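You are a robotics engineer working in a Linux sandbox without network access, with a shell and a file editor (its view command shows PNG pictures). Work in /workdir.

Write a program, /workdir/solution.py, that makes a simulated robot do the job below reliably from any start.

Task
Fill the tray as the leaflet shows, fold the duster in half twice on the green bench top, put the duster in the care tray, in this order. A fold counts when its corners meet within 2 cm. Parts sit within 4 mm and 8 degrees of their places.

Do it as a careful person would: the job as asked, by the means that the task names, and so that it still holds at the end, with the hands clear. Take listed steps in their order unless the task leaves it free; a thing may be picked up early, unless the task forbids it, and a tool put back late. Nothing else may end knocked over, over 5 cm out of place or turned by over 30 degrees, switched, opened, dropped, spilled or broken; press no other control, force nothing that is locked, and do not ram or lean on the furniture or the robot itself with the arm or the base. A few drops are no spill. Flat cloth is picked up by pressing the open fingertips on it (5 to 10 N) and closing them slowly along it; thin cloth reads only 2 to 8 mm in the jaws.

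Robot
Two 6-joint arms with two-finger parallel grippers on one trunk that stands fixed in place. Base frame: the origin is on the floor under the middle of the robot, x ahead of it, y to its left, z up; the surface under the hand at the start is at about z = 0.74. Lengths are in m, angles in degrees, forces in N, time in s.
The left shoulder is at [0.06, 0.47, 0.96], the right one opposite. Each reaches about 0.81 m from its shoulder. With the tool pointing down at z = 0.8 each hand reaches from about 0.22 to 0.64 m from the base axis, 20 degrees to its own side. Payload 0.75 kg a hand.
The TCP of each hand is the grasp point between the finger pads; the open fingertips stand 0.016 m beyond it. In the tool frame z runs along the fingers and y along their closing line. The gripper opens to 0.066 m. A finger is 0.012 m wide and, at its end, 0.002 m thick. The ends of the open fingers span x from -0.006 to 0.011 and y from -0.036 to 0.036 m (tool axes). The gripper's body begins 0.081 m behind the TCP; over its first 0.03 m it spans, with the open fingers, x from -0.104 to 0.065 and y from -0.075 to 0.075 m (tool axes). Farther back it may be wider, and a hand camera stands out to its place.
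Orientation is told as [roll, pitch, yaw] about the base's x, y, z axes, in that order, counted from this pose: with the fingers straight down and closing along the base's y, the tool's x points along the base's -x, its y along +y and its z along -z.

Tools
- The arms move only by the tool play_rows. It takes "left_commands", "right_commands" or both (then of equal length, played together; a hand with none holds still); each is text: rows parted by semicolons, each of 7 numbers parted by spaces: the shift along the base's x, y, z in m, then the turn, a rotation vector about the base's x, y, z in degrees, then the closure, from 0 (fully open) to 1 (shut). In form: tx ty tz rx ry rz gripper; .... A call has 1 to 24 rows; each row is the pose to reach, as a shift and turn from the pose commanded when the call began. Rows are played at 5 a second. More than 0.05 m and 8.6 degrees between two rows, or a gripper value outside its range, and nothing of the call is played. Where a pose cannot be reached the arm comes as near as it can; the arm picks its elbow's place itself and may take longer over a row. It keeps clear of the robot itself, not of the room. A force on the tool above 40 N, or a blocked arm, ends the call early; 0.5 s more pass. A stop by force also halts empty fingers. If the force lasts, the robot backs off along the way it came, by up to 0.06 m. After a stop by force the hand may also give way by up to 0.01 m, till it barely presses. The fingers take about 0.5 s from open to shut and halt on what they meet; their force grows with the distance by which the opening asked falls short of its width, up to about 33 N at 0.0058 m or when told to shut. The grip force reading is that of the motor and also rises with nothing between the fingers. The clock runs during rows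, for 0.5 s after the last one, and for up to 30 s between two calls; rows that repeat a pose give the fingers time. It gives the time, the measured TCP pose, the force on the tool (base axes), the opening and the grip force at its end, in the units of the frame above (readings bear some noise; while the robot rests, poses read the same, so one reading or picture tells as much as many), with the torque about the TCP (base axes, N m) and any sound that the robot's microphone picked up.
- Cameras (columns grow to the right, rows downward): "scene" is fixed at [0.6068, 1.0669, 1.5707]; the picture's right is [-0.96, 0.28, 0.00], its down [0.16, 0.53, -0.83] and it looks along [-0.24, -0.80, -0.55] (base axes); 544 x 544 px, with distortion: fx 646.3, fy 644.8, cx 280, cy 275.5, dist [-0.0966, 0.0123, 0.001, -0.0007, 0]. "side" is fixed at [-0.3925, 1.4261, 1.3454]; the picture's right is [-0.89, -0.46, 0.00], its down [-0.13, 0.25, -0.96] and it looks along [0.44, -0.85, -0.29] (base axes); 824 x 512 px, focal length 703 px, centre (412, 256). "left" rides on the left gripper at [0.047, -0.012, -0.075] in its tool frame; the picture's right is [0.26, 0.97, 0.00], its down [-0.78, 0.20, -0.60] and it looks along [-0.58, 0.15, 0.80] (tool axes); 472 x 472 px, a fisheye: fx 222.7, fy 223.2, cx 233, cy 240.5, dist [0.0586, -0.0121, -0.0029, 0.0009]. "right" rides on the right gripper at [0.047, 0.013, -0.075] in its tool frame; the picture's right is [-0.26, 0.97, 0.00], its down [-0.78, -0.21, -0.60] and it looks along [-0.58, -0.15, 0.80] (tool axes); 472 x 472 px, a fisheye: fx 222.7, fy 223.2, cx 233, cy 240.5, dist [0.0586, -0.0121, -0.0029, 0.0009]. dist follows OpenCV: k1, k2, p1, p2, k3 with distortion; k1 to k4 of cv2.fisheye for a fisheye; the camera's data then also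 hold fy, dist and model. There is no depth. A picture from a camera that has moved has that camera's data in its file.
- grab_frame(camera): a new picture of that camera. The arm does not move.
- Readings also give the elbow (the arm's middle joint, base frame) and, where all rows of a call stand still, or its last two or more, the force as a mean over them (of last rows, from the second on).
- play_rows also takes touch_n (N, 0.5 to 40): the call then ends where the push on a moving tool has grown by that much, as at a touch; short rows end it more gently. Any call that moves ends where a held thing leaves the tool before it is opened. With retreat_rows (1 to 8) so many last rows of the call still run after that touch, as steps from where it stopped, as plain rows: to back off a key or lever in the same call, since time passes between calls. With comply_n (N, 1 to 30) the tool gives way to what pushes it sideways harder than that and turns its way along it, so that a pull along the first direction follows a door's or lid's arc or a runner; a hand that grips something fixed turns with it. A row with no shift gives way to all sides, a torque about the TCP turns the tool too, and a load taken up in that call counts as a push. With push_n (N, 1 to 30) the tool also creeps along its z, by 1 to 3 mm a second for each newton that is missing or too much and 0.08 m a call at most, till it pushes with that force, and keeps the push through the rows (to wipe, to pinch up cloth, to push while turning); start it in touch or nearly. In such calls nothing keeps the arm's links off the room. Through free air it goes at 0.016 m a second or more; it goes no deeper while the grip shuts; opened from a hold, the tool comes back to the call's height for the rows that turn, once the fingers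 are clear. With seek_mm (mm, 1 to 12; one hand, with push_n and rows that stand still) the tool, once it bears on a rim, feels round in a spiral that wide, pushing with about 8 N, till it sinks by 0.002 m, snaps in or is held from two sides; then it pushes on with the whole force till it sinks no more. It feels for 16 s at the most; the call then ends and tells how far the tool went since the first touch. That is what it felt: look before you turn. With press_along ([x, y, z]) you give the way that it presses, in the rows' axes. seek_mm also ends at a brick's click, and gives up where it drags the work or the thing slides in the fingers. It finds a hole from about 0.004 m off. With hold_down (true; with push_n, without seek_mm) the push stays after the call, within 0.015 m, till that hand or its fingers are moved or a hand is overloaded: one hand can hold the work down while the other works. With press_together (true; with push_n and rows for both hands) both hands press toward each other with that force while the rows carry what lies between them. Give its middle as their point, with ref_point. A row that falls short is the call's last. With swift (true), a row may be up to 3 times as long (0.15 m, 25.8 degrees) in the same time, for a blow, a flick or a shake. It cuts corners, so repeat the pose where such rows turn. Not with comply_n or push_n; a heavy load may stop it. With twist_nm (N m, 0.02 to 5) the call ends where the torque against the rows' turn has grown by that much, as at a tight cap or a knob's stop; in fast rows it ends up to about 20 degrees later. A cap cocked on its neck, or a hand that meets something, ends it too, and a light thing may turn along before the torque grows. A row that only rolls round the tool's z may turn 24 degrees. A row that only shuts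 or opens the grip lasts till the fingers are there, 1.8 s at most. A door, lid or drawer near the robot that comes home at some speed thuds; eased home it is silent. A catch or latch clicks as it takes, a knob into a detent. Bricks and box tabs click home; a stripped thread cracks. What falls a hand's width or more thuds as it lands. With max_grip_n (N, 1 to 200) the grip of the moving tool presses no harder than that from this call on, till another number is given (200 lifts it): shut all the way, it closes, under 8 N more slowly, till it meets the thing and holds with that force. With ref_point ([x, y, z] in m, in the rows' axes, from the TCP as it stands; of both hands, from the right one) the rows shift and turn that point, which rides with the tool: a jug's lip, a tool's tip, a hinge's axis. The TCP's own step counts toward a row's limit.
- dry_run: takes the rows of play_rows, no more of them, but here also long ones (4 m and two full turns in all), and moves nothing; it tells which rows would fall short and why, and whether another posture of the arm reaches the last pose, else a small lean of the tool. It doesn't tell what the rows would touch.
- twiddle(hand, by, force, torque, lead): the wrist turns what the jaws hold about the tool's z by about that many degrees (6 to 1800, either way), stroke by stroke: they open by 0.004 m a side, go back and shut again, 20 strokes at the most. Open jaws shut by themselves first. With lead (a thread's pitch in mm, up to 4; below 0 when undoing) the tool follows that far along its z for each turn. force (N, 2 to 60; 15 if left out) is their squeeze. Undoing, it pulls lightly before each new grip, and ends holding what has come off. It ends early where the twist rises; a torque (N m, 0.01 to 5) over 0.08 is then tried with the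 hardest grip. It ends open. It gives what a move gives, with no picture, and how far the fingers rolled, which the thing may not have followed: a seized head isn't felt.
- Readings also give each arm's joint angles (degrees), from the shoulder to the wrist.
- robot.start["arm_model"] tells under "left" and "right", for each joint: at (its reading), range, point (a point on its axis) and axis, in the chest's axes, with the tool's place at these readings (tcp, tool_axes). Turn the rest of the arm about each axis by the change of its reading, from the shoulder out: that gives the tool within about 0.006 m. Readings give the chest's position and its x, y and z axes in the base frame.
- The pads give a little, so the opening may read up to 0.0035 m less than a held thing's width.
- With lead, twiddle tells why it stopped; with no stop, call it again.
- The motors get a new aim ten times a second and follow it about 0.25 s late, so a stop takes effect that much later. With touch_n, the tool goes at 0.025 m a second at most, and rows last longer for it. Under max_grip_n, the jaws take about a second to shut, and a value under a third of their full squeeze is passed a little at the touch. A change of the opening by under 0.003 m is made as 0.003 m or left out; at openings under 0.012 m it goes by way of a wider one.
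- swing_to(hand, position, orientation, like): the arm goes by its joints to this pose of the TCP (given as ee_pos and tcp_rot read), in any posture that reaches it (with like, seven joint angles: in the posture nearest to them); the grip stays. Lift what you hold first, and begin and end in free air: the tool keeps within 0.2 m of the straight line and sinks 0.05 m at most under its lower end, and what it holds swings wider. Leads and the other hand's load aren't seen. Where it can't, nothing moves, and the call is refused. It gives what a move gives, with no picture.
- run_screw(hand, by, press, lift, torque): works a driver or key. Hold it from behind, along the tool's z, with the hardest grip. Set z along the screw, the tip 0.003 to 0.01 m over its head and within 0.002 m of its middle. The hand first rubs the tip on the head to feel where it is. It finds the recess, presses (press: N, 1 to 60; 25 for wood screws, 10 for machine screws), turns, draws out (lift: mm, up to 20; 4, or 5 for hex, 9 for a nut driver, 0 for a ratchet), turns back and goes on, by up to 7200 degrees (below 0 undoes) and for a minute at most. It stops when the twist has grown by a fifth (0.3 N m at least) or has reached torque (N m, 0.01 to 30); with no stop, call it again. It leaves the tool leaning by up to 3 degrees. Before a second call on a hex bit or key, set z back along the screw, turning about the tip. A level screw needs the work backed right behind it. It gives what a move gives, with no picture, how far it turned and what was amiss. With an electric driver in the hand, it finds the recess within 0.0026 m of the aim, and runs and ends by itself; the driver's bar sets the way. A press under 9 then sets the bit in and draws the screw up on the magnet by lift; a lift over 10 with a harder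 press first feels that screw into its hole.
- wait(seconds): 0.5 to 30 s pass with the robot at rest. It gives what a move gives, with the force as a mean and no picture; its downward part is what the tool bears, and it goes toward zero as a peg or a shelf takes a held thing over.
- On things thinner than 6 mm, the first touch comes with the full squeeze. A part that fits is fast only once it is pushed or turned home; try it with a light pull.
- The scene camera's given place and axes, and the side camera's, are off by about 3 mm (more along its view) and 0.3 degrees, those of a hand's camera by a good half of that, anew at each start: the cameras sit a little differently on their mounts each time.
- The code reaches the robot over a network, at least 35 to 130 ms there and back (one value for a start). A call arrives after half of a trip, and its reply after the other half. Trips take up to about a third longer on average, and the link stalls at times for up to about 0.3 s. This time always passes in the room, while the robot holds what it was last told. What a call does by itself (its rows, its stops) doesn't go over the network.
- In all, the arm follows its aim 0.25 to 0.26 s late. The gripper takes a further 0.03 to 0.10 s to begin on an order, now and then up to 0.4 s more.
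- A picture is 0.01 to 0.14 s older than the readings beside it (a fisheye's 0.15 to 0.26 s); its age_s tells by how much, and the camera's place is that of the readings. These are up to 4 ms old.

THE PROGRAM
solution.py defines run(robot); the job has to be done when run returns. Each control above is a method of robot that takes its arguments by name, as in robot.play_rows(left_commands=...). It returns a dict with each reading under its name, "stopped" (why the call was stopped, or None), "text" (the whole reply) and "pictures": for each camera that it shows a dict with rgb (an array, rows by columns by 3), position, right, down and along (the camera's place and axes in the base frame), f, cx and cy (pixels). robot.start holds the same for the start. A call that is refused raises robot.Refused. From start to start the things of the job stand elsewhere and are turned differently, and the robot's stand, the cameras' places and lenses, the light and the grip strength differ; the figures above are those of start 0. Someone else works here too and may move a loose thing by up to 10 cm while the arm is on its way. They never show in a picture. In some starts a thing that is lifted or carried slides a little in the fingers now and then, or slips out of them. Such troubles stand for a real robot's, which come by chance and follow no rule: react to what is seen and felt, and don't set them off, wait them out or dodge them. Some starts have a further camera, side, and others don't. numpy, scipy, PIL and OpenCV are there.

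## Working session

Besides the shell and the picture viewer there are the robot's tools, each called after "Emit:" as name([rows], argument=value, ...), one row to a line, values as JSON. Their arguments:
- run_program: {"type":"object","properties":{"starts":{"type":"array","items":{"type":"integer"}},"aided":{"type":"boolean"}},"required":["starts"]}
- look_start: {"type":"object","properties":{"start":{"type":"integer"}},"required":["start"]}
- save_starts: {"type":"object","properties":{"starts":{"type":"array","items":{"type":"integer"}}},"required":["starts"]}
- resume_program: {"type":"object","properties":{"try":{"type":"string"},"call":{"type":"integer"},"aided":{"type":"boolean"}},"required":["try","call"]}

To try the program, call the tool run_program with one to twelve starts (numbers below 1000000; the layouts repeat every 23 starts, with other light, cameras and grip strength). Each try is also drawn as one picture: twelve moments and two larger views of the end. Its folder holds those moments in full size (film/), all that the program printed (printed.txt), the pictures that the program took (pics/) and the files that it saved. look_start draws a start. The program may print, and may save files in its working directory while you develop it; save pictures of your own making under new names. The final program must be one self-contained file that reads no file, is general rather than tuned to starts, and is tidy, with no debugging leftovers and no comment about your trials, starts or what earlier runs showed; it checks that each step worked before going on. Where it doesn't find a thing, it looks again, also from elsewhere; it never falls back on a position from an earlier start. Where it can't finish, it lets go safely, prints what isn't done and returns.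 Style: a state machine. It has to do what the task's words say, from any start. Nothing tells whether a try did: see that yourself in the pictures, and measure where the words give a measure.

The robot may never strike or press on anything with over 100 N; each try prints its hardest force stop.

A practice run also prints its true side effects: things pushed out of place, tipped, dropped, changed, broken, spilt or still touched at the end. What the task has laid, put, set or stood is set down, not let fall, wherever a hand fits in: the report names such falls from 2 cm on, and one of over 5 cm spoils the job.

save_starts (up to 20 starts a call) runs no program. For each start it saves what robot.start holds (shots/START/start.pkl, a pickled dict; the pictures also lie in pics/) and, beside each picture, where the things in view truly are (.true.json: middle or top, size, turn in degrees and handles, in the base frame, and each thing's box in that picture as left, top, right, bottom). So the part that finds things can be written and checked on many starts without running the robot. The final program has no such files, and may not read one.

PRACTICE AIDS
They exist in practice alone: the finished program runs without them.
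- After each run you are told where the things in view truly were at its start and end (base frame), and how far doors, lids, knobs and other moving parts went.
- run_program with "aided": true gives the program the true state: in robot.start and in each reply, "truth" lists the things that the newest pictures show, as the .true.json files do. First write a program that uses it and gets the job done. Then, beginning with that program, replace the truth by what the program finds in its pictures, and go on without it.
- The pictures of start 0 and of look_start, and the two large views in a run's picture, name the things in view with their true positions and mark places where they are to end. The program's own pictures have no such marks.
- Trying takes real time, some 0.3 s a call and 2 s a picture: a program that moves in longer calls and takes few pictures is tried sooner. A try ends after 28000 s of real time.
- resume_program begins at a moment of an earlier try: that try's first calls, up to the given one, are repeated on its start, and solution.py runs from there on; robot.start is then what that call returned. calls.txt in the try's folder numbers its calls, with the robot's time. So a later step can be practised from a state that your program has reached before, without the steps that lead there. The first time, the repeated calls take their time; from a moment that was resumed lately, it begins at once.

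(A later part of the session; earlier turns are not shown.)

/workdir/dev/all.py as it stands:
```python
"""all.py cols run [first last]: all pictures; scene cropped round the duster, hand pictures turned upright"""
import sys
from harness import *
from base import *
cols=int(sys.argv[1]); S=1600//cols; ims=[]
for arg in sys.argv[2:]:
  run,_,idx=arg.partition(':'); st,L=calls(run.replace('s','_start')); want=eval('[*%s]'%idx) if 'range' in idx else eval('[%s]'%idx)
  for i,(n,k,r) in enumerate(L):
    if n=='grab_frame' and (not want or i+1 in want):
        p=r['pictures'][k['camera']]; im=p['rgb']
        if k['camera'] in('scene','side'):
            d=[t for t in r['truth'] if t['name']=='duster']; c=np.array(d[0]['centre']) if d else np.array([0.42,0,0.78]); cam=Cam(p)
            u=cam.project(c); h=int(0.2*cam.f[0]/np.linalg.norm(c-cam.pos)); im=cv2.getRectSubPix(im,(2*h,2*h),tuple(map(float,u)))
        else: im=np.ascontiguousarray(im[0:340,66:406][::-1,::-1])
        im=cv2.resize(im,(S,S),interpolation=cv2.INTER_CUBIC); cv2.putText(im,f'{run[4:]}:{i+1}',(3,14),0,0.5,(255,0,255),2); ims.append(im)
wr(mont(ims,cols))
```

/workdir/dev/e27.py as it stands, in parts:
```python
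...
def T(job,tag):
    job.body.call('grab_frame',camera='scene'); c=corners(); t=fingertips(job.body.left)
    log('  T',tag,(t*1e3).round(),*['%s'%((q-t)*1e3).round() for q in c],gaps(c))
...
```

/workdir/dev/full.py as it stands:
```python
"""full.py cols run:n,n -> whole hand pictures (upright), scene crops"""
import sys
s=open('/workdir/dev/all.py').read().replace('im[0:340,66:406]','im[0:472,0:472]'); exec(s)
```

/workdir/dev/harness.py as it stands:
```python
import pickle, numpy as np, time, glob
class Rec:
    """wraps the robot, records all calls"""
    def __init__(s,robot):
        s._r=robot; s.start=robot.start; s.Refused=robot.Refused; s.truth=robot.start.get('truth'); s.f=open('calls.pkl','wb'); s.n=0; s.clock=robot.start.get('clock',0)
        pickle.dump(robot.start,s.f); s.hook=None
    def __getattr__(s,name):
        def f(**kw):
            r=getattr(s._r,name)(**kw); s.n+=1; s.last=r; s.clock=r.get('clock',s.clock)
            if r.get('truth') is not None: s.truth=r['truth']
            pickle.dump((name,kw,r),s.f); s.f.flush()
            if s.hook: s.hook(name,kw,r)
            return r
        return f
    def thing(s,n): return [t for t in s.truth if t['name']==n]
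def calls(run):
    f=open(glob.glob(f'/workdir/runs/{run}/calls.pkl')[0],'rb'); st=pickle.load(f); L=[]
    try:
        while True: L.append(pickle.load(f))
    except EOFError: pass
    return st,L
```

Emit:
resume_program(try="049_start2", call=238, aided=true)

```text
start 2: the program crashed; ended at 481 s after 38 calls; force stops 1, the hardest at 40 N; side effects: none; picture: runs/066_start2/film.png
truly, at the start (base frame, m): wax tin middle [0.373, 0.182, 0.755], turned -125.0 degrees; oil bottle middle [0.438, 0.375, 0.782], turned 150.0 degrees; cork sanding block middle [0.313, 0.087, 0.757], turned -139.0 degrees; filler stick middle [0.493, 0.36, 0.766], turned 43.0 degrees; filler stick middle [0.366, 0.28, 0.766], turned -172.0 degrees; duster middle [0.561, 0.245, 0.756], its own corners [[0.537, 0.364, 0.743], [0.53, 0.267, 0.744], [0.646, 0.152, 0.741], [0.54, 0.263, 0.787]], 20% lying open; green bench top top [0.608, -0.05, 0.74], turned -90.0 degrees; care tray top [0.391, -0.375, 0.744], turned -90.0 degrees
truly, at the end (base frame, m): wax tin middle [0.484, 0.742, 0.755], turned -81.0 degrees; oil bottle middle [0.297, 0.745, 0.782], turned 165.0 degrees; cork sanding block middle [0.435, 0.725, 0.757], turned -84.0 degrees; filler stick middle [0.352, 0.745, 0.766], turned 55.0 degrees; filler stick middle [0.399, 0.746, 0.766], turned -141.0 degrees; duster middle [0.339, -0.034, 0.749], its own corners [[0.294, 0.067, 0.741], [0.314, 0.041, 0.741], [0.257, -0.029, 0.742], [0.34, -0.034, 0.742]], 25% lying open; green bench top top [0.608, -0.05, 0.74], turned -90.0 degrees; care tray top [0.391, -0.375, 0.744], turned -90.0 degrees; care tray middle [0.428, -0.375, 0.755], turned -90.0 degrees
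Traceback (most recent call last):
  File "/workdir/dev/e27.py", line 38, in run
    [lambda:refold(job),lambda:refold(job,0.04,0.009,0.018,False,still=0)][variant()](); f.stow(); f.confirm()
    ~~~~~~~~~~~~~~~~~~~~~~~~~~~~~~~~~~~~~~~~~~~~~~~~~~~~~~~~~~~~~~~~~~~~~~~~~~~~~~~~~^^
  File "/workdir/dev/e27.py", line 38, in <lambda>
    [lambda:refold(job),lambda:refold(job,0.04,0.009,0.018,False,still=0)][variant()](); f.stow(); f.confirm()
                               ~~~~~~^^^^^^^^^^^^^^^^^^^^^^^^^^^^^^^^^^^^
  File "/workdir/dev/e27.py", line 35, in refold
    self.folds, self.facing, self.spot = 2, 0.0, at((self.front + 0.12, self.place[1])); self.review()
                                                                                         ~~~~~~~~~~~^^
  File "/workdir/dev/sol.py", line 1795, in review
    outline = self.look()
  File "/workdir/dev/ev.py", line 12, in g
    r=f(self,*a,**k); t=say(self,r,*a,**k)
  File "/workdir/dev/sol.py", line 1584, in look
    body.go({arm: [raised(arm.pose, 0.12), (self.leaning(arm, middle + [0, 0.12 * side, 0], -yaw * side, 16), FULL_OPEN)]
    ~~~~~~~^^^^^^^^^^^^^^^^^^^^^^^^^^^^^^^^^^^^^^^^^^^^^^^^^^^^^^^^^^^^^^^^^^^^^^^^^^^^^^^^^^^^^^^^^^^^^^^^^^^^^^^^^^^^^^
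  File "/workdir/dev/sol.py", line 819, in go
    raise Setback(stop)
sol.Setback: right hand out of reach, approached as far as the arm can: row 2 (row 2: the arm can't take that pose from this posture; short by 0.03 m and 6.0 degrees)
```

```bash
cd /workdir; grep -h " T \|stop\|near_c\|look area\|TRUE end\|TRUE look\|confirm\|SETB" runs/065*/log.txt runs/066*/log.txt | cut -c1-170 | sed 's/  */ /g; s/\. / /g; s/\.\]/]/g; s/\[ /[/g'; cat > dev/hp.py <<'E'
"""hp.py cols run[:first[:last]].. -> all hand pictures of runs from a call on"""
import sys,subprocess
from harness import calls
A=[]
for a in sys.argv[2:]:
    w=a.split(':'); st,L=calls(w[0].replace('s','_start')); lo=int(w[1]) if len(w)>1 else 0; hi=int(w[2]) if len(w)>2 else 9999
    A.append(w[0]+':'+','.join(str(i+1) for i,c in enumerate(L) if c[0]=='grab_frame' and c[1]['camera']!='scene' and lo<=i+1<=hi))
subprocess.run(['python3','/workdir/dev/full.py',sys.argv[1]]+A)
E
python3 dev/hp.py 5 065s2:33 066s2:33
```

```text
3 430 TRUE look ('(256 61 749) (543 81 742) (542 85 741) (253 57 741)', 0.49, 0.755)
3 430 look area 0.51 stray 7 fit 11 cuts [2 4 10 5] front 234 quad [273 -79 570 -65 557 88 260 61] GAPS 21:4 30:9
6 433 near_corners [261 56] [272 -76]
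15 447 T pressed [296 35 745] [-38 19 3] [247 46 -3] [246 50 -4] [-41 16 -5] 21:4 30:9
18 451 T pinched 3.0 [265 43 756] [-10 17 4] [218 57 -14] [217 60 -15] [-15 13 -15] 21:3 30:20
21 454 T hanging [316 52 1012] [-8 17 3] [-10 30 -227] [-11 29 -237] [-14 12 -18] 21:10 30:22
25 462 near_corners [297 85] [291 -61]
28 464 near_corners [297 85] [293 -60]
30 467 T over [277 86 768] [-8 17 4] [-12 6 -25] [-19 -4 -25] [-10 11 -19] 10:31 20:37 21:12 30:24 31:8 32:18
34 470 T placed [297 62 747] [-8 17 3] [-13 9 -7] [-20 -2 -6] [-19 13 -5] 10:14 20:24 21:13 30:14 31:7 32:15
38 474 T ironed [320 68 746] [-19 14 3] [10 8 -6] [5 -3 -5] [-2 7 -5] 10:31 20:30 21:12 30:20 31:12 32:12
43 478 TRUE look ('(294 84 748) (330 76 742) (325 65 742) (306 80 741)', 0.29, 0.765)
43 478 look area 0.30 stray 11 fit 44 cuts [5 13 5 6] front 234 quad [291 -62 480 -54 449 107 305 82] GAPS 10:37 20:37 21:12 30:14 31:24 32:24
68 527 TRUE end ('(359 -271 754) (402 -290 745) (395 -298 746) (357 -266 748)', 0.3, 0.774)
68 527 confirm GAPS 10:48 20:46 21:11 30:8 31:51 32:50
3 430 TRUE look ('(256 61 749) (543 81 742) (542 85 741) (253 57 741)', 0.49, 0.755)
3 430 look area 0.52 stray 7 fit 11 cuts [2 4 10 6] front 234 quad [273 -79 569 -65 557 88 259 61] GAPS 21:4 30:9
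6 433 near_corners [261 56] [272 -75]
14 447 T pressed [293 38 745] [-36 20 1] [250 43 -3] [249 47 -4] [-39 16 -5] 21:4 30:8
17 456 T pinched 1.9 [288 47 754] [-18 18 -14] [226 49 -12] [224 52 -13] [-30 3 -13] 21:4 30:19
20 459 T hanging [316 54 1015] [-15 18 -17] [-16 -8 -247] [-10 -104 -274] [-36 -80 -84] 21:100
24 468 near_corners [302 61] [266 -80]
27 470 near_corners [309 66] [253 -68]
29 473 T over [307 68 771] [-8 20 -17] [-9 -3 -29] [-64 -72 -30] [16 -81 -27] 10:26 21:88 31:82 32:81
32 476 stop stopped in row 3 (right hand): the force on the tool passed its limit at 40 N (the readings are from after the
33 476 T placed [318 41 745] [-12 24 -5] [-9 -1 -5] [-60 -73 -2] [20 -73 -3] 10:25 21:88 31:78 32:80
```

View /workdir/dev/a.png

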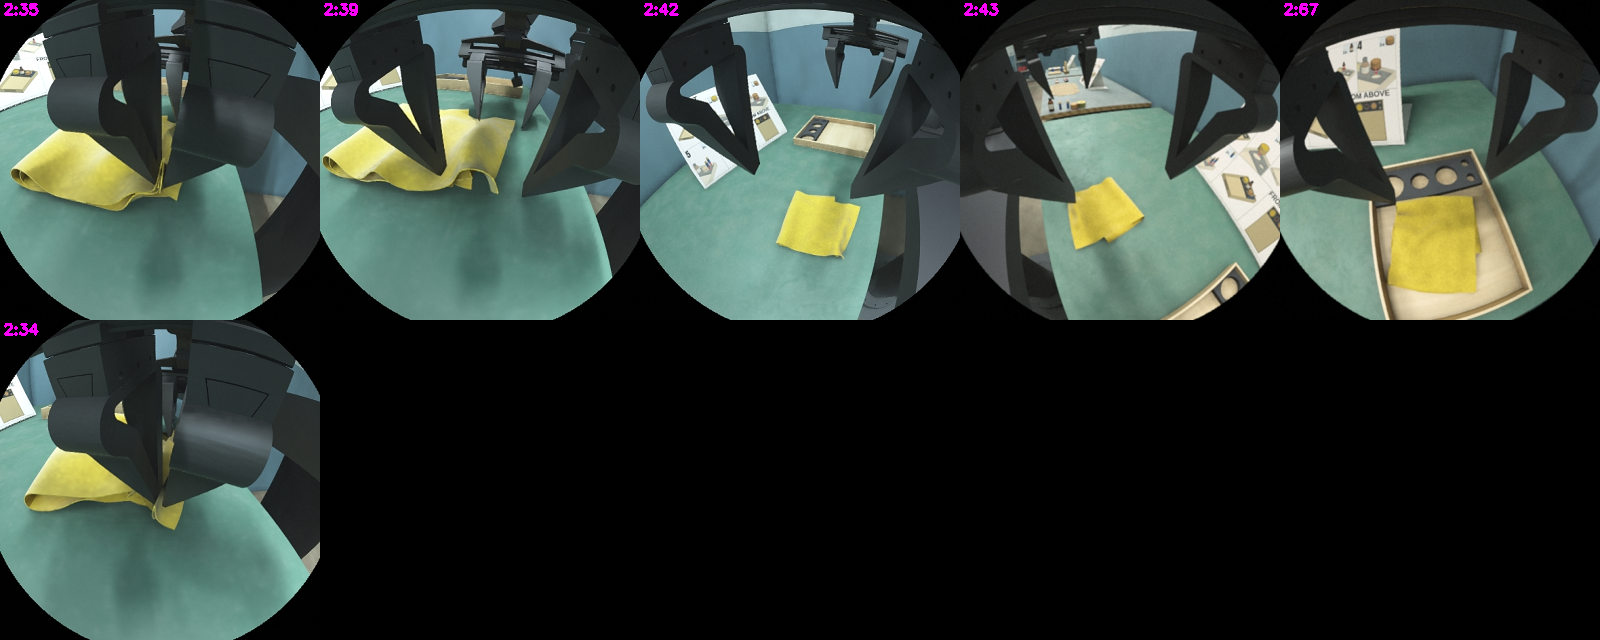

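```bash
cd /workdir && ls dev src && wc -l src/*.py && cat src/s5_cloth.py
```

```text
dev:
__pycache__
a.png
all.py
b.png
base.py
build.sh
cl.py
crop.py
cx.py
cy.py
data.py
e1.py
e10.py
e11.py
e12.py
e13.py
e14.py
e15.py
e16.py
e17.py
e18.py
e19.py
e2.py
e20.py
e21.py
e22.py
e23.py
e24.py
e25.py
e26.py
e27.py
e3.py
e4.py
e5.py
e6.py
e7.py
e8.py
e9.py
ed.py
ev.py
exp_c1.py
exp_c2.py
exp_c3.py
exp_cal.py
exp_f1.py
exp_p1.py
first
fit0.pkl
fit0.py
fit1.py
fit2.py
full.py
harness.py
hp.py
lg.sh
looks.pkl
m0.png
m1.png
m2.png
m3.png
mock.py
montage.py
p1.py
pins.py
pv.py
replay.py
rs.py
sh.py
show.py
sm.py
sol.py
t1.py
t10.py
t11.py
t12.py
t13.py
t14.py
t15.py
t16.py
t17.py
t18.py
t19.py
t2.py
t20.py
t21.py
t22.py
t23.py
t24.py
t25.py
t26.py
t27.py
t28.py
t3.py
t4.py
t5.py
t6.py
t7.py
t8.py
t9.py
theta.pkl
tones.pkl
tones2.pkl
tops.py
trayviews.pkl
use.sh
zoom.py

src:
s1_core.py
s1b_shapes.py
s2_body.py
s3_site.py
s3b_outline.py
s4_parts.py
s4b_handling.py
s5_cloth.py
s9_main.py
  206 src/s1_core.py
  204 src/s1b_shapes.py
  454 src/s2_body.py
  133 src/s3_site.py
  126 src/s3b_outline.py
  291 src/s4_parts.py
  111 src/s4b_handling.py
  314 src/s5_cloth.py
   33 src/s9_main.py
 1872 total


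class Folding:
    """Spreads the duster, folds it and puts it into the tray.

    Limp cloth is laid flat by drawing it up over the bench's front edge; spreading and both folds make use of that."""

    def __init__(self, body, site):
        self.body, self.site, self.hands = body, site, Handling(body)
        self.left, self.right = body.arms
        self.outline = self.spot = None
        self.plan = None          # what the next state is to work on
        self.folds = 0
        self.facing = 0.0         # the heading of the side that matters: the last crease, or the side to take next
        self.resolve = 0.0        # how strongly that side is preferred
        self.random = np.random.default_rng(0)

    @property
    def front(self):
        """The x of the bench's front edge."""
        edge = self.site.edge.frame
        return edge[0, 3] + edge[1, 3] * edge[1, 0] / edge[0, 0]

    @property
    def place(self):
        """The middle of the spot where the duster is spread."""
        tray = apply(self.site.tray.frame, np.array([[1, 1, 0], [-1, 1, 0]]) * np.r_[TRAY.HALF, 0])
        return at((self.front + 0.03 + SIDE / 2, max(0.0, tray[:, 1].max() + SIDE / 2 + 0.05)))

    def both(self):
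        return zip(self.body.arms, (1, -1))

    @staticmethod
    def leaning(arm, pos, yaw, least=0):
        """The fingertips at pos, leaning away from the shoulder as far as the reach asks."""
        poses = [over(pos, yaw, lean, arm.azimuth(pos)) for lean in range(least, 81, 2)]
        return next((hand for hand in poses if arm.stretch(hand) < arm.LONGEST - 0.005), poses[-1])

    @staticmethod
    def level(arm, pos, closing):
        """A pose with both fingertips on the bench at pos and the closing line near a heading; None if out of reach."""
        azimuth = arm.azimuth(pos)
        side = wrap(closing - 90 - azimuth, 180)
        for share in (1, 0.8, 0.6, 0.4, 0.2, 0):
            for lean in range(0, int(25 + 20 * (1 - share * abs(side) / 90)), 2):
                hand = over(pos, azimuth + share * side, lean)
                if arm.reaches(hand) and arm.reaches(shifted(hand, UP * 0.06)):
                    return hand
        return None

    def look(self):
        """Looks the duster over from above with both hands, till its whole outline is known."""
        body, pictures, spot = self.body, [], self.spot
        if spot is None:
            seen = self.site.CELLS[self.site.yellow]
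            spot = np.median(seen, axis=0) if len(seen) else (0.45, 0.1)
        for attempt, yaw in enumerate((80, 50, 85, 20, 80)):
            middle = at((np.clip(spot[0], 0.32, 0.52), np.clip(spot[1], -0.3, 0.3)), 0.26)
            body.go({arm: [raised(arm.pose, 0.12), (self.leaning(arm, middle + [0, 0.12 * side, 0], -yaw * side, 16), FULL_OPEN)]
                     for arm, side in self.both()}, rest=2)
            pictures += [body.picture(arm) for arm in body.arms]
            self.outline = outline = Outline(pictures)
            if not outline.found:
                spot = (0.42, 0.25 * (-1) ** attempt)
            elif len(outline.unseen):
                spot = (outline.middle + outline.unseen.mean(axis=0)) / 2
            else:
                break
        if not outline.found:
            raise Setback("the duster was not found on the bench")
        self.spot = outline.middle
        return outline

    def spread(self):
        """Looks how the duster lies and chooses the next step to get it flat."""
        self.folds = 0
        outline = self.look()
        if outline.stray < 0.011 and outline.misfit(SIDE, SIDE) < 0.014 and outline.cuts.max() < 0.011:
            return self.bring(wrap(-heading(outline.corners[1] - outline.corners[0]), 90), 15) or State.FOLD
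        tips = [tip for tip in outline.tips() if tip.pos[0] > self.front + 0.005]
        return self.choose_side(tips) or self.choose_pair(tips) or self.choose_tip(tips)

    def bring(self, turned, slack):
        """Plans a slide, if the duster has to be turned by more than the slack or lies off its place."""
        self.plan = turned
        return State.SLIDE if abs(turned) > slack or dist(self.outline.middle, self.place) > 0.06 else None

    def choose_side(self, tips):
        """Plans to hang a duster that lies mostly open by its best side, which has to face away from the robot for that."""
        outline = self.outline
        sides = [(outline.evenness(a, b), heading(b.pos - a.pos) - 90, a, b) for a in tips for b in tips if a is not b]
        sides = [side for side in sides if side[0] > 0.03]
        if outline.area < 0.6 * SIDE ** 2 or not sides:
            return None
        liking = [worth * np.exp(self.resolve * along(facing) @ along(self.facing)) * self.random.uniform(0.7, 1) for worth, facing, *_ in sides]
        _, self.facing, first, last = sides[np.argmax(liking)]
        if abs(wrap(self.facing)) < 40 and self.plan_hang(last, first):
            return State.HANG
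        self.plan = wrap(-self.facing)
        return State.SLIDE

    def choose_pair(self, tips):
        """Plans to hang the duster by the two tips that are most likely corners."""
        chance = {tip: (tip.odds + 0.05) * self.random.uniform(0.6, 1) for tip in tips}
        pairs = [(chance[a] * chance[b] * np.interp(dist(a.pos, b.pos) / SIDE, [0.45, 0.9, 1.04, 1.12], [0, 1, 1, 0.5]), a, b)
                 for a in tips for b in tips if a.pos[1] > b.pos[1] - 0.02]
        for worth, a, b in sorted(pairs, key=lambda pair: -pair[0]):
            if worth > 0.3 * max(pair[0] for pair in pairs) and self.plan_hang(a, b):
                return State.HANG
        return None

    def plan_hang(self, a, b):
        """Plans the left hand's pinch at tip a and the right one's at b, and the turns that leave both corners untwisted."""
        hands, turns = {}, {}
        for arm, tip, other in ((self.left, a, b), (self.right, b, a)):
            aside = wrap(tip.inward - heading(other.pos - tip.pos))
            half = np.sign(aside) * min(tip.angles[1] / 2, 45)
            edge = tip.inward - half
            spot = 0.029 * along(edge) + 0.011 * along(edge + 2 * half) if abs(half) > 32 else 0.028 * along(tip.inward)
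            hands[arm] = self.level(arm, tip.pos + spot, edge if abs(half) > 32 else tip.inward)
            turns[arm] = wrap(-90 * np.sign(arm.shoulder[1]) - edge)
        self.plan = hands, turns, dist(a.pos, b.pos)
        return all(hand is not None for hand in hands.values())

    def choose_tip(self, tips):
        """Plans to drag the duster by one tip."""
        singles = [((tip.odds + 0.05) * self.random.uniform(0.6, 1) * (tilt(hand) - 80), arm, hand) for arm in self.body.arms for tip in tips
                   for hand in [self.level(arm, tip.pos + 0.026 * along(tip.inward), tip.inward)] if hand is not None]
        if not singles:
            raise Setback("the duster is out of reach")
        self.plan = max(singles, key=lambda single: single[0])[1:]
        return State.DRAG

    def take(self, hands, opening):
        for arm in self.body.arms:
            if arm not in hands:
                self.body.park(arm)
        self.body.go({arm: [raised(arm.pose, 0.12), (shifted(hand, UP * 0.09), opening)] for arm, hand in hands.items()})
        self.hands.pinch(hands, opening)

    def draw_out(self, arm):
        """Lets the duster hang from one hand and lays it along the bench."""
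        self.spot, side = self.place, np.sign(arm.shoulder[1])
        course = [(-0.13, 0.42), (-0.13, 0.42), (-0.13, 0.38), (-0.06, 0.23), (0.05, 0.09), (0.16 + 0.04 * side, 0.02)]
        spots = [at(self.spot + [-0.03, side * y, 0], height) for y, height in course]
        first = fingertips(arm) + UP * np.clip(BENCH_Z + 0.3 - arm.pos[2], 0, 0.2)
        self.body.move({arm: [self.leaning(arm, first, heading(arm.pose[:3, 1]) - 90)]
                        + [self.leaning(arm, spot, arm.azimuth(spot)) for spot in spots]}, step=0.03, rest=1)
        self.hands.release([arm])

    def drag(self):
        arm, hand = self.plan
        self.take({arm: hand}, 0.04)
        self.draw_out(arm)
        return State.SPREAD

    def hang(self):
        """Lets the duster hang from both hands, stretches it and draws it up over the bench's edge."""
        (hands, turns, apart), arms = self.plan, self.body.arms
        self.facing, self.resolve = 180.0, 0.35
        self.take(hands, 0.04)
        self.spot = self.place
        across = fingertips(self.left) - fingertips(self.right)
        start, span, turned = fingertips(self.right) + across / 2, dist(across[:2], 0), wrap(90 - heading(across))
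        first = {arm: arm.azimuth(arm.pos) + wrap(heading(arm.pose[:3, 1]) - 90 - arm.azimuth(arm.pos)) for arm in arms}
        last = {arm: side * np.clip(side * (first[arm] + turns[arm]), -80, 15) for arm, side in self.both()}

        def paths(course):
            return {arm: [self.leaning(arm, middle + side * span / 2 * along(90 - turned * (1 - share)), first[arm] + share * (last[arm] - first[arm]))
                          for middle, share in course] for arm, side in self.both()}

        top = at((self.front + 0.08, self.spot[1]), 0.33)
        self.hands.carry(paths([(start + UP * 0.12, 0)] + [(at(start, 0.26) * (1 - s) + top * s, s) for s in (0.25, 0.5, 0.75, 1)]), step=0.03)
        whole = self.outline.area > 0.6 * SIDE ** 2 and apart < 1.1 * SIDE
        span = self.hands.stretch(SIDE - 0.075 if whole else 0.32)
        self.spot = self.spot + [0, max(0, span - 0.21) / 2, 0]
        course = [(-0.03, 0.33), (-0.03, 0.215), (0.08, 0.195), (0.2, 0.09), (0.27, 0.03), (0.305, 0.008)]
        lay = paths([(at((self.front + x, self.spot[1]), height), 1) for x, height in course])
        for arm in arms:
            flat = self.level(arm, apply(lay[arm][-1], FINGERTIPS[:3, 3]), last[arm] + 90)
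            if flat is not None and dist(offset(flat, lay[arm][-1])[3:], 0) < 45:
                lay[arm][-1] = flat
        self.hands.carry(lay, step=0.025)
        self.hands.level(arms, 6)
        self.hands.stroke(arms, FULL_OPEN, 6, {arm: np.array([0, 0.025 * side, 0]) for arm, side in self.both()})
        self.hands.lift(arms, 0.06)
        return State.SPREAD

    def slide(self):
        """Turns the lying duster and takes it to its place."""
        middle, strokes = self.outline.middle, 1 + int(abs(self.plan) > 105)
        arm = self.left if middle[1] > -0.03 else self.right
        self.body.park(self.body.other(arm))
        self.spot, self.facing, self.resolve = self.place + [0.01, 0, 0], self.facing + self.plan, 1.5
        for _ in range(strokes):
            self.hands.slide(arm, middle, self.spot, self.plan / strokes)
            middle = self.spot
        return State.REVIEW if self.folds else State.SPREAD

    def abreast(self, span, leans, course):
        """Paths for the hands side by side, facing each other. The course gives x from the front edge, height and pitch."""
        return {arm: [pose(at((self.front + x, self.place[1] + side * span / 2), height), turn([0, pitch, 0])) @ over(np.zeros(3), -90 * side, lean)
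                      for x, height, pitch in course] for (arm, side), lean in zip(self.both(), leans)}

    def fold(self):
        """Lifts the duster by its middle line, so that the halves hang together, and lays both the same way."""
        body, hands, inset, leans = self.body, self.hands, 0.014, (15, 15)
        sides = {arm: self.outline.side(90 * side) for arm, side in self.both()}
        body.go({arm: [over((a + b) / 2 + UP * 0.13, heading(b - a) + 90, 10)] for arm, (a, b) in sides.items()}, rest=2)
        close = {arm: Outline([body.picture(arm)]) for arm in body.arms}
        frames = {arm: close[arm].measure(*sides[arm]) if close[arm].found else None for arm in body.arms}
        if any(frame is None for frame in frames.values()):
            raise Setback("the duster no longer lies as it did")
        hands.pinch({arm: over(apply(frame, [0, inset, 0]), heading(frame[:3, 1]), leans[0]) for arm, frame in frames.items()}, FULL_OPEN)
        span = dist(fingertips(self.left), fingertips(self.right))
        hands.carry({arm: [shifted(arm.pose, UP * 0.12)] for arm in body.arms})
        hands.carry(self.abreast(span, leans, [(0.08, 0.16, 0)]), step=0.025)
        span = hands.stretch(SIDE - 2 * inset + 0.004)
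        course = [(-0.03, 0.16, 10), (-0.03, 0.075, 15), (0.03, 0.07, 25), (0.09, 0.05, 35), (0.15, 0.02, 35), (0.18, 0.008, 35), (0.19, 0.003, 35)]
        hands.carry(self.abreast(span, leans, course), step=0.018)
        hands.release(body.arms, 0.022, np.array([1.3, 0, 0]))
        self.folds, self.facing, self.spot = 1, 0.0, at((self.front + 0.14, self.place[1]))
        return State.REVIEW

    def near_corners(self, guesses):
        """Has each hand look at its corner of the strip's near end; None if one of them doesn't show."""
        across = unit(guesses[self.left] - guesses[self.right])
        close = {arm: Outline([self.body.picture(arm)]) for arm in self.body.arms}
        corners = {arm: close[arm].corner(guesses[arm], np.cross(across, UP), -side * across) if close[arm].found else None
                   for arm, side in self.both()}
        return None if any(corner is None for corner in corners.values()) else corners

    def refold(self):
        """Takes the strip by its near end, lays its other half on the bench and brings the held corners back onto that half's."""
        body, hands, arms = self.body, self.hands, self.body.arms
        opening, insets, leans = 0.04, {self.left: 0.024, self.right: 0.012}, (26, 34)

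        def beside(corners, ahead, height):
            across = unit(corners[self.left] - corners[self.right])
            return {arm: over(corners[arm] + ahead * np.cross(across, UP) - side * insets[arm] * across + UP * height, heading(-side * across), lean)
                    for (arm, side), lean in zip(self.both(), leans)}

        corners = dict(zip(arms, self.outline.side(180)))
        body.go({arm: [hand] for arm, hand in beside(corners, 0.05, 0.09).items()}, rest=2)
        corners = self.near_corners(corners)
        if corners is None:
            raise Setback("the duster no longer lies as it did")
        across = corners[self.left] - corners[self.right]
        hands.pinch(beside(corners, 0.009 + opening / 2, 0), opening, {arm: 0.005 * side * unit(across) for arm, side in self.both()})
        span = dist(fingertips(self.left), fingertips(self.right))
        hands.carry(self.abreast(span, leans, [(0.08, 0.12, 0), (0.08, 0.28, 0)]), step=0.03)
        span = hands.stretch(dist(across, 0) - sum(insets.values()))
        course = [(-0.03, 0.28), (-0.03, 0.19), (0.04, 0.185), (0.12, 0.15), (0.22, 0.1), (0.255, 0.09), (0.19, 0.105), (0.135, 0.085)]
        hands.carry(self.abreast(span, leans, [(x, height, 0) for x, height in course]), step=0.02, rest=2)
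        corners = {arm: at((self.front + 0.05, self.place[1] + side * (span / 2 + insets[arm]))) for arm, side in self.both()}
        for ahead, height in ((0.055, 0.045), (0.032, 0.016)):
            corners = self.near_corners(corners) or corners
            spare = (dist(*corners.values()) - span - sum(insets.values())) * unit(corners[self.left] - corners[self.right])
            aims = {self.left: corners[self.left] - 0.2 * spare, self.right: corners[self.right] + 0.8 * spare}
            hands.carry({arm: [hand] for arm, hand in beside(aims, ahead, height).items()}, step=0.012, rest=2)
        for height in (0.01, 0.005):
            goals = beside(aims, 0.023, height)
            body.shift({arm: [(goals[arm][:3, 3] - arm.pos) * share for share in (0.5, 1, 1)] for arm in arms})
        hands.release(arms, 0.016)
        self.folds, self.facing, self.spot = 2, 0.0, at((self.front + 0.12, self.place[1]))
        return State.REVIEW

    def review(self):
        """Looks whether the last fold is good, and what comes next."""
        outline = self.look()
        if outline.misfit(SIDE / self.folds, SIDE / 2) > 0.03:
            return State.SPREAD
        if self.folds == 2:
            return State.STOW
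        start, end = outline.side(self.facing)
        self.facing = heading(end - start) - 90
        return self.bring(wrap(-90 - self.facing), 18) or State.REFOLD

    def stow(self):
        """Takes the folded duster by its closed corner, which ties all layers, and draws it into the tray."""
        body, site, arm = self.body, self.site, self.right
        body.park(self.left)
        body.travel(arm, tool(apply(site.tray.frame, [0, 0, 0.22]), 0, 5))
        site.look(arm, hunt=True)
        corner = self.outline.side(self.facing)[0]
        inward = unit(self.outline.middle - corner)
        yaw = heading(inward) - 90
        self.take({arm: over(corner + 0.028 * inward, yaw, 15)}, 0.05)
        course = [(-0.078, 0.205, 0.075), (-0.078, 0.145, 0.075), (-0.043, 0.075, 0.06), (-0.008, 0.005, 0.04), (0.017, -0.045, 0.02), (0.027, -0.06, 0.008)]
        self.hands.carry({arm: [over(fingertips(arm) + UP * 0.035, yaw, 15)] + [site.tray.frame @ over(spot, 35, 15) for spot in course]}, step=0.018)
        self.hands.release([arm], 0.03)
        return State.CONFIRM

    def confirm(self):
        self.body.travel(self.right, tool(apply(self.site.tray.frame, [0, 0, 0.2]), 0, 0))
        self.body.picture(self.right)
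        return State.DONE

    def recover(self):
        """After a setback: lays down what the hands have lifted, clears them, and starts from a new look."""
        body = self.body
        holding = [arm for arm in body.arms if self.hands.holds(arm) and arm.aim_width == 0]
        if any(fingertips(arm)[2] > BENCH_Z + 0.05 or fingertips(arm)[0] < self.front + 0.02 for arm in holding):
            ahead = max(0.0, self.front + 0.1 - min(fingertips(arm)[0] for arm in body.arms))
            body.move({arm: [raised(arm.pose, 0.16), shifted(raised(arm.pose, 0.16), [ahead, 0, 0])] for arm in body.arms}, step=0.03)
            body.grip({body.other(holding[0]): FULL_OPEN}, rest=2)
            body.park(body.other(holding[0]))
            self.draw_out(holding[0])
            self.folds = 0
        elif holding:
            body.shift({arm: [UP * (BENCH_Z + 0.012 - fingertips(arm)[2])] * 2 for arm in holding})
        body.grip({arm: FULL_OPEN for arm in body.arms}, rest=2)
        body.move({arm: [raised(arm.pose, 0.15)] for arm in body.arms}, step=0.025)
        return State.REVIEW if self.folds else State.SPREAD
```

```bash
cd /workdir && cat src/s4b_handling.py src/s9_main.py dev/cy.py dev/use.sh dev/sm.py
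```

```text
# ---------------------------------------------------------------- hands on cloth

FINGERTIPS = pose([0.0035, 0, TIP])   # the point between the fingers' ends, in the tool's frame
DOWN = [0, 0, -1]


def fingertips(arm):
    return (arm.pose @ FINGERTIPS)[:3, 3]


def over(spot, yaw, lean=0.0, toward=None):
    """The TCP pose that has the fingertips at this spot."""
    return tool(spot, yaw, lean, toward) @ inverse(FINGERTIPS)


class Handling:
    """The ways in which the fingers work on cloth that lies on the bench."""

    PUSH = 10

    def __init__(self, body):
        self.body = body

    def press(self, hands, opening, push=PUSH):
        """Sets the fingertips on the cloth, both hands at once so that neither drags it from under the other."""
        body = self.body
        body.go({arm: [raised(arm.pose, 0.08), (shifted(hand, UP * 0.06), opening), shifted(hand, UP * 0.03)]
                 for arm, hand in hands.items()}, rest=1)
        for arm, hand in hands.items():
            body.come_down(arm, shifted(hand, UP * 0.016), within=0.0012, tries=4)
        body.shift({arm: [UP * (hand[2, 3] - arm.pos[2]) * share for share in (0.3, 0.6, 0.8, 1)] for arm, hand in hands.items()})
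        self.level(hands, push)

    def level(self, arms, push):
        """Rolls each pressing hand till the torque shows that its two fingers share the load."""
        def roll(arm):
            return np.degrees(np.arcsin(arm.pose[2, 1]))

        axes = {arm: unit(np.cross(arm.pose[:3, 1], UP)) for arm in arms}
        steps = {arm: np.clip(-roll(arm), -8, 8) for arm in arms}
        for _ in range(8):
            self.body.shift({arm: [np.r_[0, 0, 0, axes[arm] * steps[arm]]] * 3 for arm in arms}, push_n=push, press_along=DOWN)
            pressing = {arm: arm.force[2] > push - 3 for arm in arms}
            for arm in arms:
                uneven = -(arm.torque @ axes[arm]) / (max(arm.force[2], 3) * (arm.width / 2 + 0.003))
                side = np.sign(uneven) * (abs(uneven) > 0.4 and pressing[arm] and arm.width > 0.025)
                steps[arm] = -side * np.clip(side * roll(arm), 0.3, 8)
            if all(pressing.values()) and not any(steps.values()):
                break

    def stroke(self, arms, opening, push, drift=None):
        """Takes the fingers slowly to an opening while they press; each hand may drift by some step meanwhile."""
        for _ in range(3):
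            count = int(max(abs(opening - arm.width) for arm in arms) / 0.008) + 1
            rows = {arm: [(shifted(arm.reading, share * (drift[arm] if drift else 0)), arm.width + share * (opening - arm.width))
                          for share in np.r_[np.arange(1, count + 1) / count, 1]] for arm in arms}
            if not self.body.play(rows, push_n=push, press_along=DOWN):
                break
            drift = None

    def pinch(self, hands, opening, drift=None):
        """Gathers a ridge of cloth between the fingers and lifts it a little."""
        self.press(hands, opening)
        self.stroke(hands, 0, self.PUSH, drift)
        self.lift(hands, 0.03)
        if not all(self.holds(arm) for arm in hands):
            raise Setback("the fingers missed the duster")

    def lift(self, arms, height):
        self.body.shift({arm: [UP * h for h in np.linspace(0, height, int(height / 0.02) + 2)[1:]] for arm in arms})

    @staticmethod
    def holds(arm):
        return 0.0005 < arm.width < 0.025

    def carry(self, paths, **options):
        self.body.go(paths, **{"step": 0.02, "rest": 1, **options})
        if not all(self.holds(arm) for arm in paths):
            raise Setback("the duster slipped out of the fingers")

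    def stretch(self, most):
        """Draws the hands apart till the cloth between them is taut, or to the most it can be; gives the span then."""
        left, right = self.body.arms
        for _ in range(5):
            across = fingertips(left) - fingertips(right)
            slack = most - dist(across, 0)
            if slack < 0.003 or (right.force - left.force) @ unit(across) > 15:
                break
            steps = np.outer(np.linspace(0, slack / 2 + 0.001, int(slack / 0.016) + 3)[1:], unit(across))
            self.body.shift({left: steps, right: -steps}, touch_n=7)
        return dist(fingertips(left), fingertips(right))

    def release(self, arms, opening=0.04, away=np.zeros(3)):
        """Opens the fingers and takes them up; on the way they may tip the ridge over that they held."""
        self.body.grip({arm: opening for arm in arms}, rest=2)
        self.body.shift({arm: [UP * h + away * min(h, 0.03) for h in (0.008, 0.016, 0.028, 0.05, 0.08)] for arm in arms})

    def slide(self, arm, middle, target, turned):
        """Shifts and turns lying cloth under the open fingertips."""
        self.press({arm: over(middle, arm.azimuth(middle) - turned / 2, 24)}, FULL_OPEN)
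        goal = nudged(arm.pose, np.r_[(target - fingertips(arm))[:2], 0, 0, 0, turned])
        for _ in range(6):
            miss = offset(arm.pose, goal) * [1, 1, 0, 0, 0, 1]
            if dist(miss[:2], 0) < 0.012 and abs(miss[5]) < 5:
                break
            share = 1 / max(1, abs(miss[5]) / 45, dist(miss[:2], 0) / 0.12)
            self.body.move({arm: [nudged(arm.pose, miss * share * s) for s in (0.33, 0.67, 1)]}, step=0.012, swing=5, push_n=self.PUSH, press_along=DOWN)
            self.level([arm], self.PUSH)
        self.lift([arm], 0.06)


# ---------------------------------------------------------------- the state machine

class Job:
    SETBACKS = 5

    def __init__(self, robot):
        self.body = Body(robot)
        self.site = Site(self.body)
        self.filling = filling = Filling(self.body, self.site)
        self.folding = folding = Folding(self.body, self.site)
        self.handlers = {State.SURVEY: filling.survey, State.CHOOSE: filling.choose, State.SEARCH: filling.search,
                         State.PICK: filling.pick, State.RELAY: filling.relay, State.INSERT: filling.insert,
                         State.CHECK: filling.check, State.SPREAD: folding.spread, State.DRAG: folding.drag,
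                         State.HANG: folding.hang, State.SLIDE: folding.slide, State.REFOLD: folding.refold,
                         State.FOLD: folding.fold, State.REVIEW: folding.review, State.STOW: folding.stow,
                         State.CONFIRM: folding.confirm}

    def run(self):
        state, setbacks, steps = State.SURVEY, 0, 0
        while state is not State.DONE and setbacks < self.SETBACKS and steps < 60:
            steps += 1
            try:
                state = self.handlers[state]()
            except Setback as setback:
                setbacks += 1
                print(f"{state.name.lower()}: {str(setback)[:90]}")
                state = self.handlers[state].__self__.recover()


def run(robot):
    Job(robot).run()
"""the real program with a log of the cloth steps"""
from cx import *
import pickle,os
def gaps(c): 
    if c is None: return '-'
    return ' '.join('%d%d:%.0f'%(i,j,dist(c[i],c[j])*1e3) for i in range(4) for j in range(i) if dist(c[i],c[j])<0.1)
def spies(job):
    f=job.folding; L,R=job.body.arms
    def say(s,o,*a):
        dus('look')
        return 'area %.2f stray %.0f fit %.0f cuts %s front %.0f quad %s GAPS %s'%(o.area/SIDE**2,o.stray*1000,1000*o.misfit(SIDE/max(s.folds,1),SIDE/(2 if s.folds else 1)),(o.cuts*1e3).round(),s.front*1e3,(o.corners[:,:2]*1000).round().ravel(),gaps(corners()))
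    spy(Folding,'look',say)
    def pin(s,r,hands,*a,**k):
        dus('pinched',job,'scene')
        return ' '.join('%s %.1f %s'%(x.side,x.width*1000,(fingertips(x)*1e3).round()) for x in hands)+' GAPS '+gaps(corners())
    spy(Handling,'pinch',pin)
    def st(s,r,most):
        dus('hanging',job,'scene'); return 'span %.0f of %.0f pull %.1f widths %.1f %.1f GAPS %s'%(r*1e3,most*1e3,(R.force-L.force)[1],L.width*1e3,R.width*1e3,gaps(corners()))
    spy(Handling,'stretch',st)
    spy(Folding,'near_corners',lambda s,r,g:(dus('near'),r and ' '.join(str((c[:2]*1e3).round()) for c in r.values()) or 'none')[1])
    spy(Folding,'choose_side',lambda s,r,t:r and '%s facing %.0f'%(r.name,s.facing))
    spy(Folding,'choose_pair',lambda s,r,t:r and 'apart %.0f'%(s.plan[2]*1e3))
    def conf(s,r): dus('end',job,'scene'); return 'GAPS '+gaps(corners())
    spy(Folding,'confirm',conf)
    p0=Handling.press
    def press(s,hands,*a):
        log('   press',*['%s%.0f/%.0f'%((apply(h,FINGERTIPS[:3,3])[:2]*1e3).round(),heading(h[:3,1])-90,180-tilt(h)) for h in hands.values()]); return p0(s,hands,*a)
    Handling.press=press
    r0=Handling.release
    def release(s,arms,*a):
        if len(arms)==2: dus('placed',job,'scene'); log('   tips',*[(fingertips(x)*1e3).round() for x in arms],'GAPS',gaps(corners()))
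        return r0(s,arms,*a)
    Handling.release=release
def go(job,state,n=40,until=()):
    for _ in range(n):
        try: state=job.handlers[state]()
        except Setback as e: state=job.handlers0[state].__self__.recover()
        if state is State.DONE or state in until: break
    log('END',state); return state
def save(job):
    pickle.dump({a.side:(a.errors,a.camera_shift) for a in job.body.arms},open('cal.pkl','wb')); pickle.dump(job.site.tray.frame,open('tray.pkl','wb')); pickle.dump(job.site.edge.frame,open('edge.pkl','wb'))
def run(robot):
    job=prepare(robot); spies(job); state=go(job,State.SURVEY,50,[State.SPREAD]); save(job); log('FILLED',job.site.filled)
    if state is State.SPREAD: go(job,state,30)
#!/bin/sh
printf "import sys\nsys.path.insert(0,'/workdir/dev')\nfrom $1 import run\n" > /workdir/solution.py
"""sm.py run: one compact line a start"""
import sys,glob,re
for d in sorted(glob.glob('/workdir/runs/%s_*'%sys.argv[1]),key=lambda d:int(d.split('start')[1])):
    out=[]
    for l in open(d+'/log.txt'):
        w=l.split()
        if len(w)<3: continue
        if w[2]=='look': out.append('[%s %s s%s f%s%s]'%(w[0],w[4][1:] if w[4][0]=='0' else w[4],w[6],w[8],(' '+l.split('GAPS')[1].strip()) if prev in('REVIEW',) else ''))
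        elif w[2]=='SETBACK': out.append('!'+' '.join(w[3:9]))
        elif w[2]=='choose_tips' and w[3]=='way': out.append('w'+w[4])
        elif w[2]=='confirm': out.append(' '.join(w[3:]))
        elif w[2].isupper() and len(w)==3:
            prev=w[2]
            if w[2] not in('SPREAD','REVIEW','SURVEY'): out.append(w[2])
    print(d.split('_')[1],' '.join(out))
```

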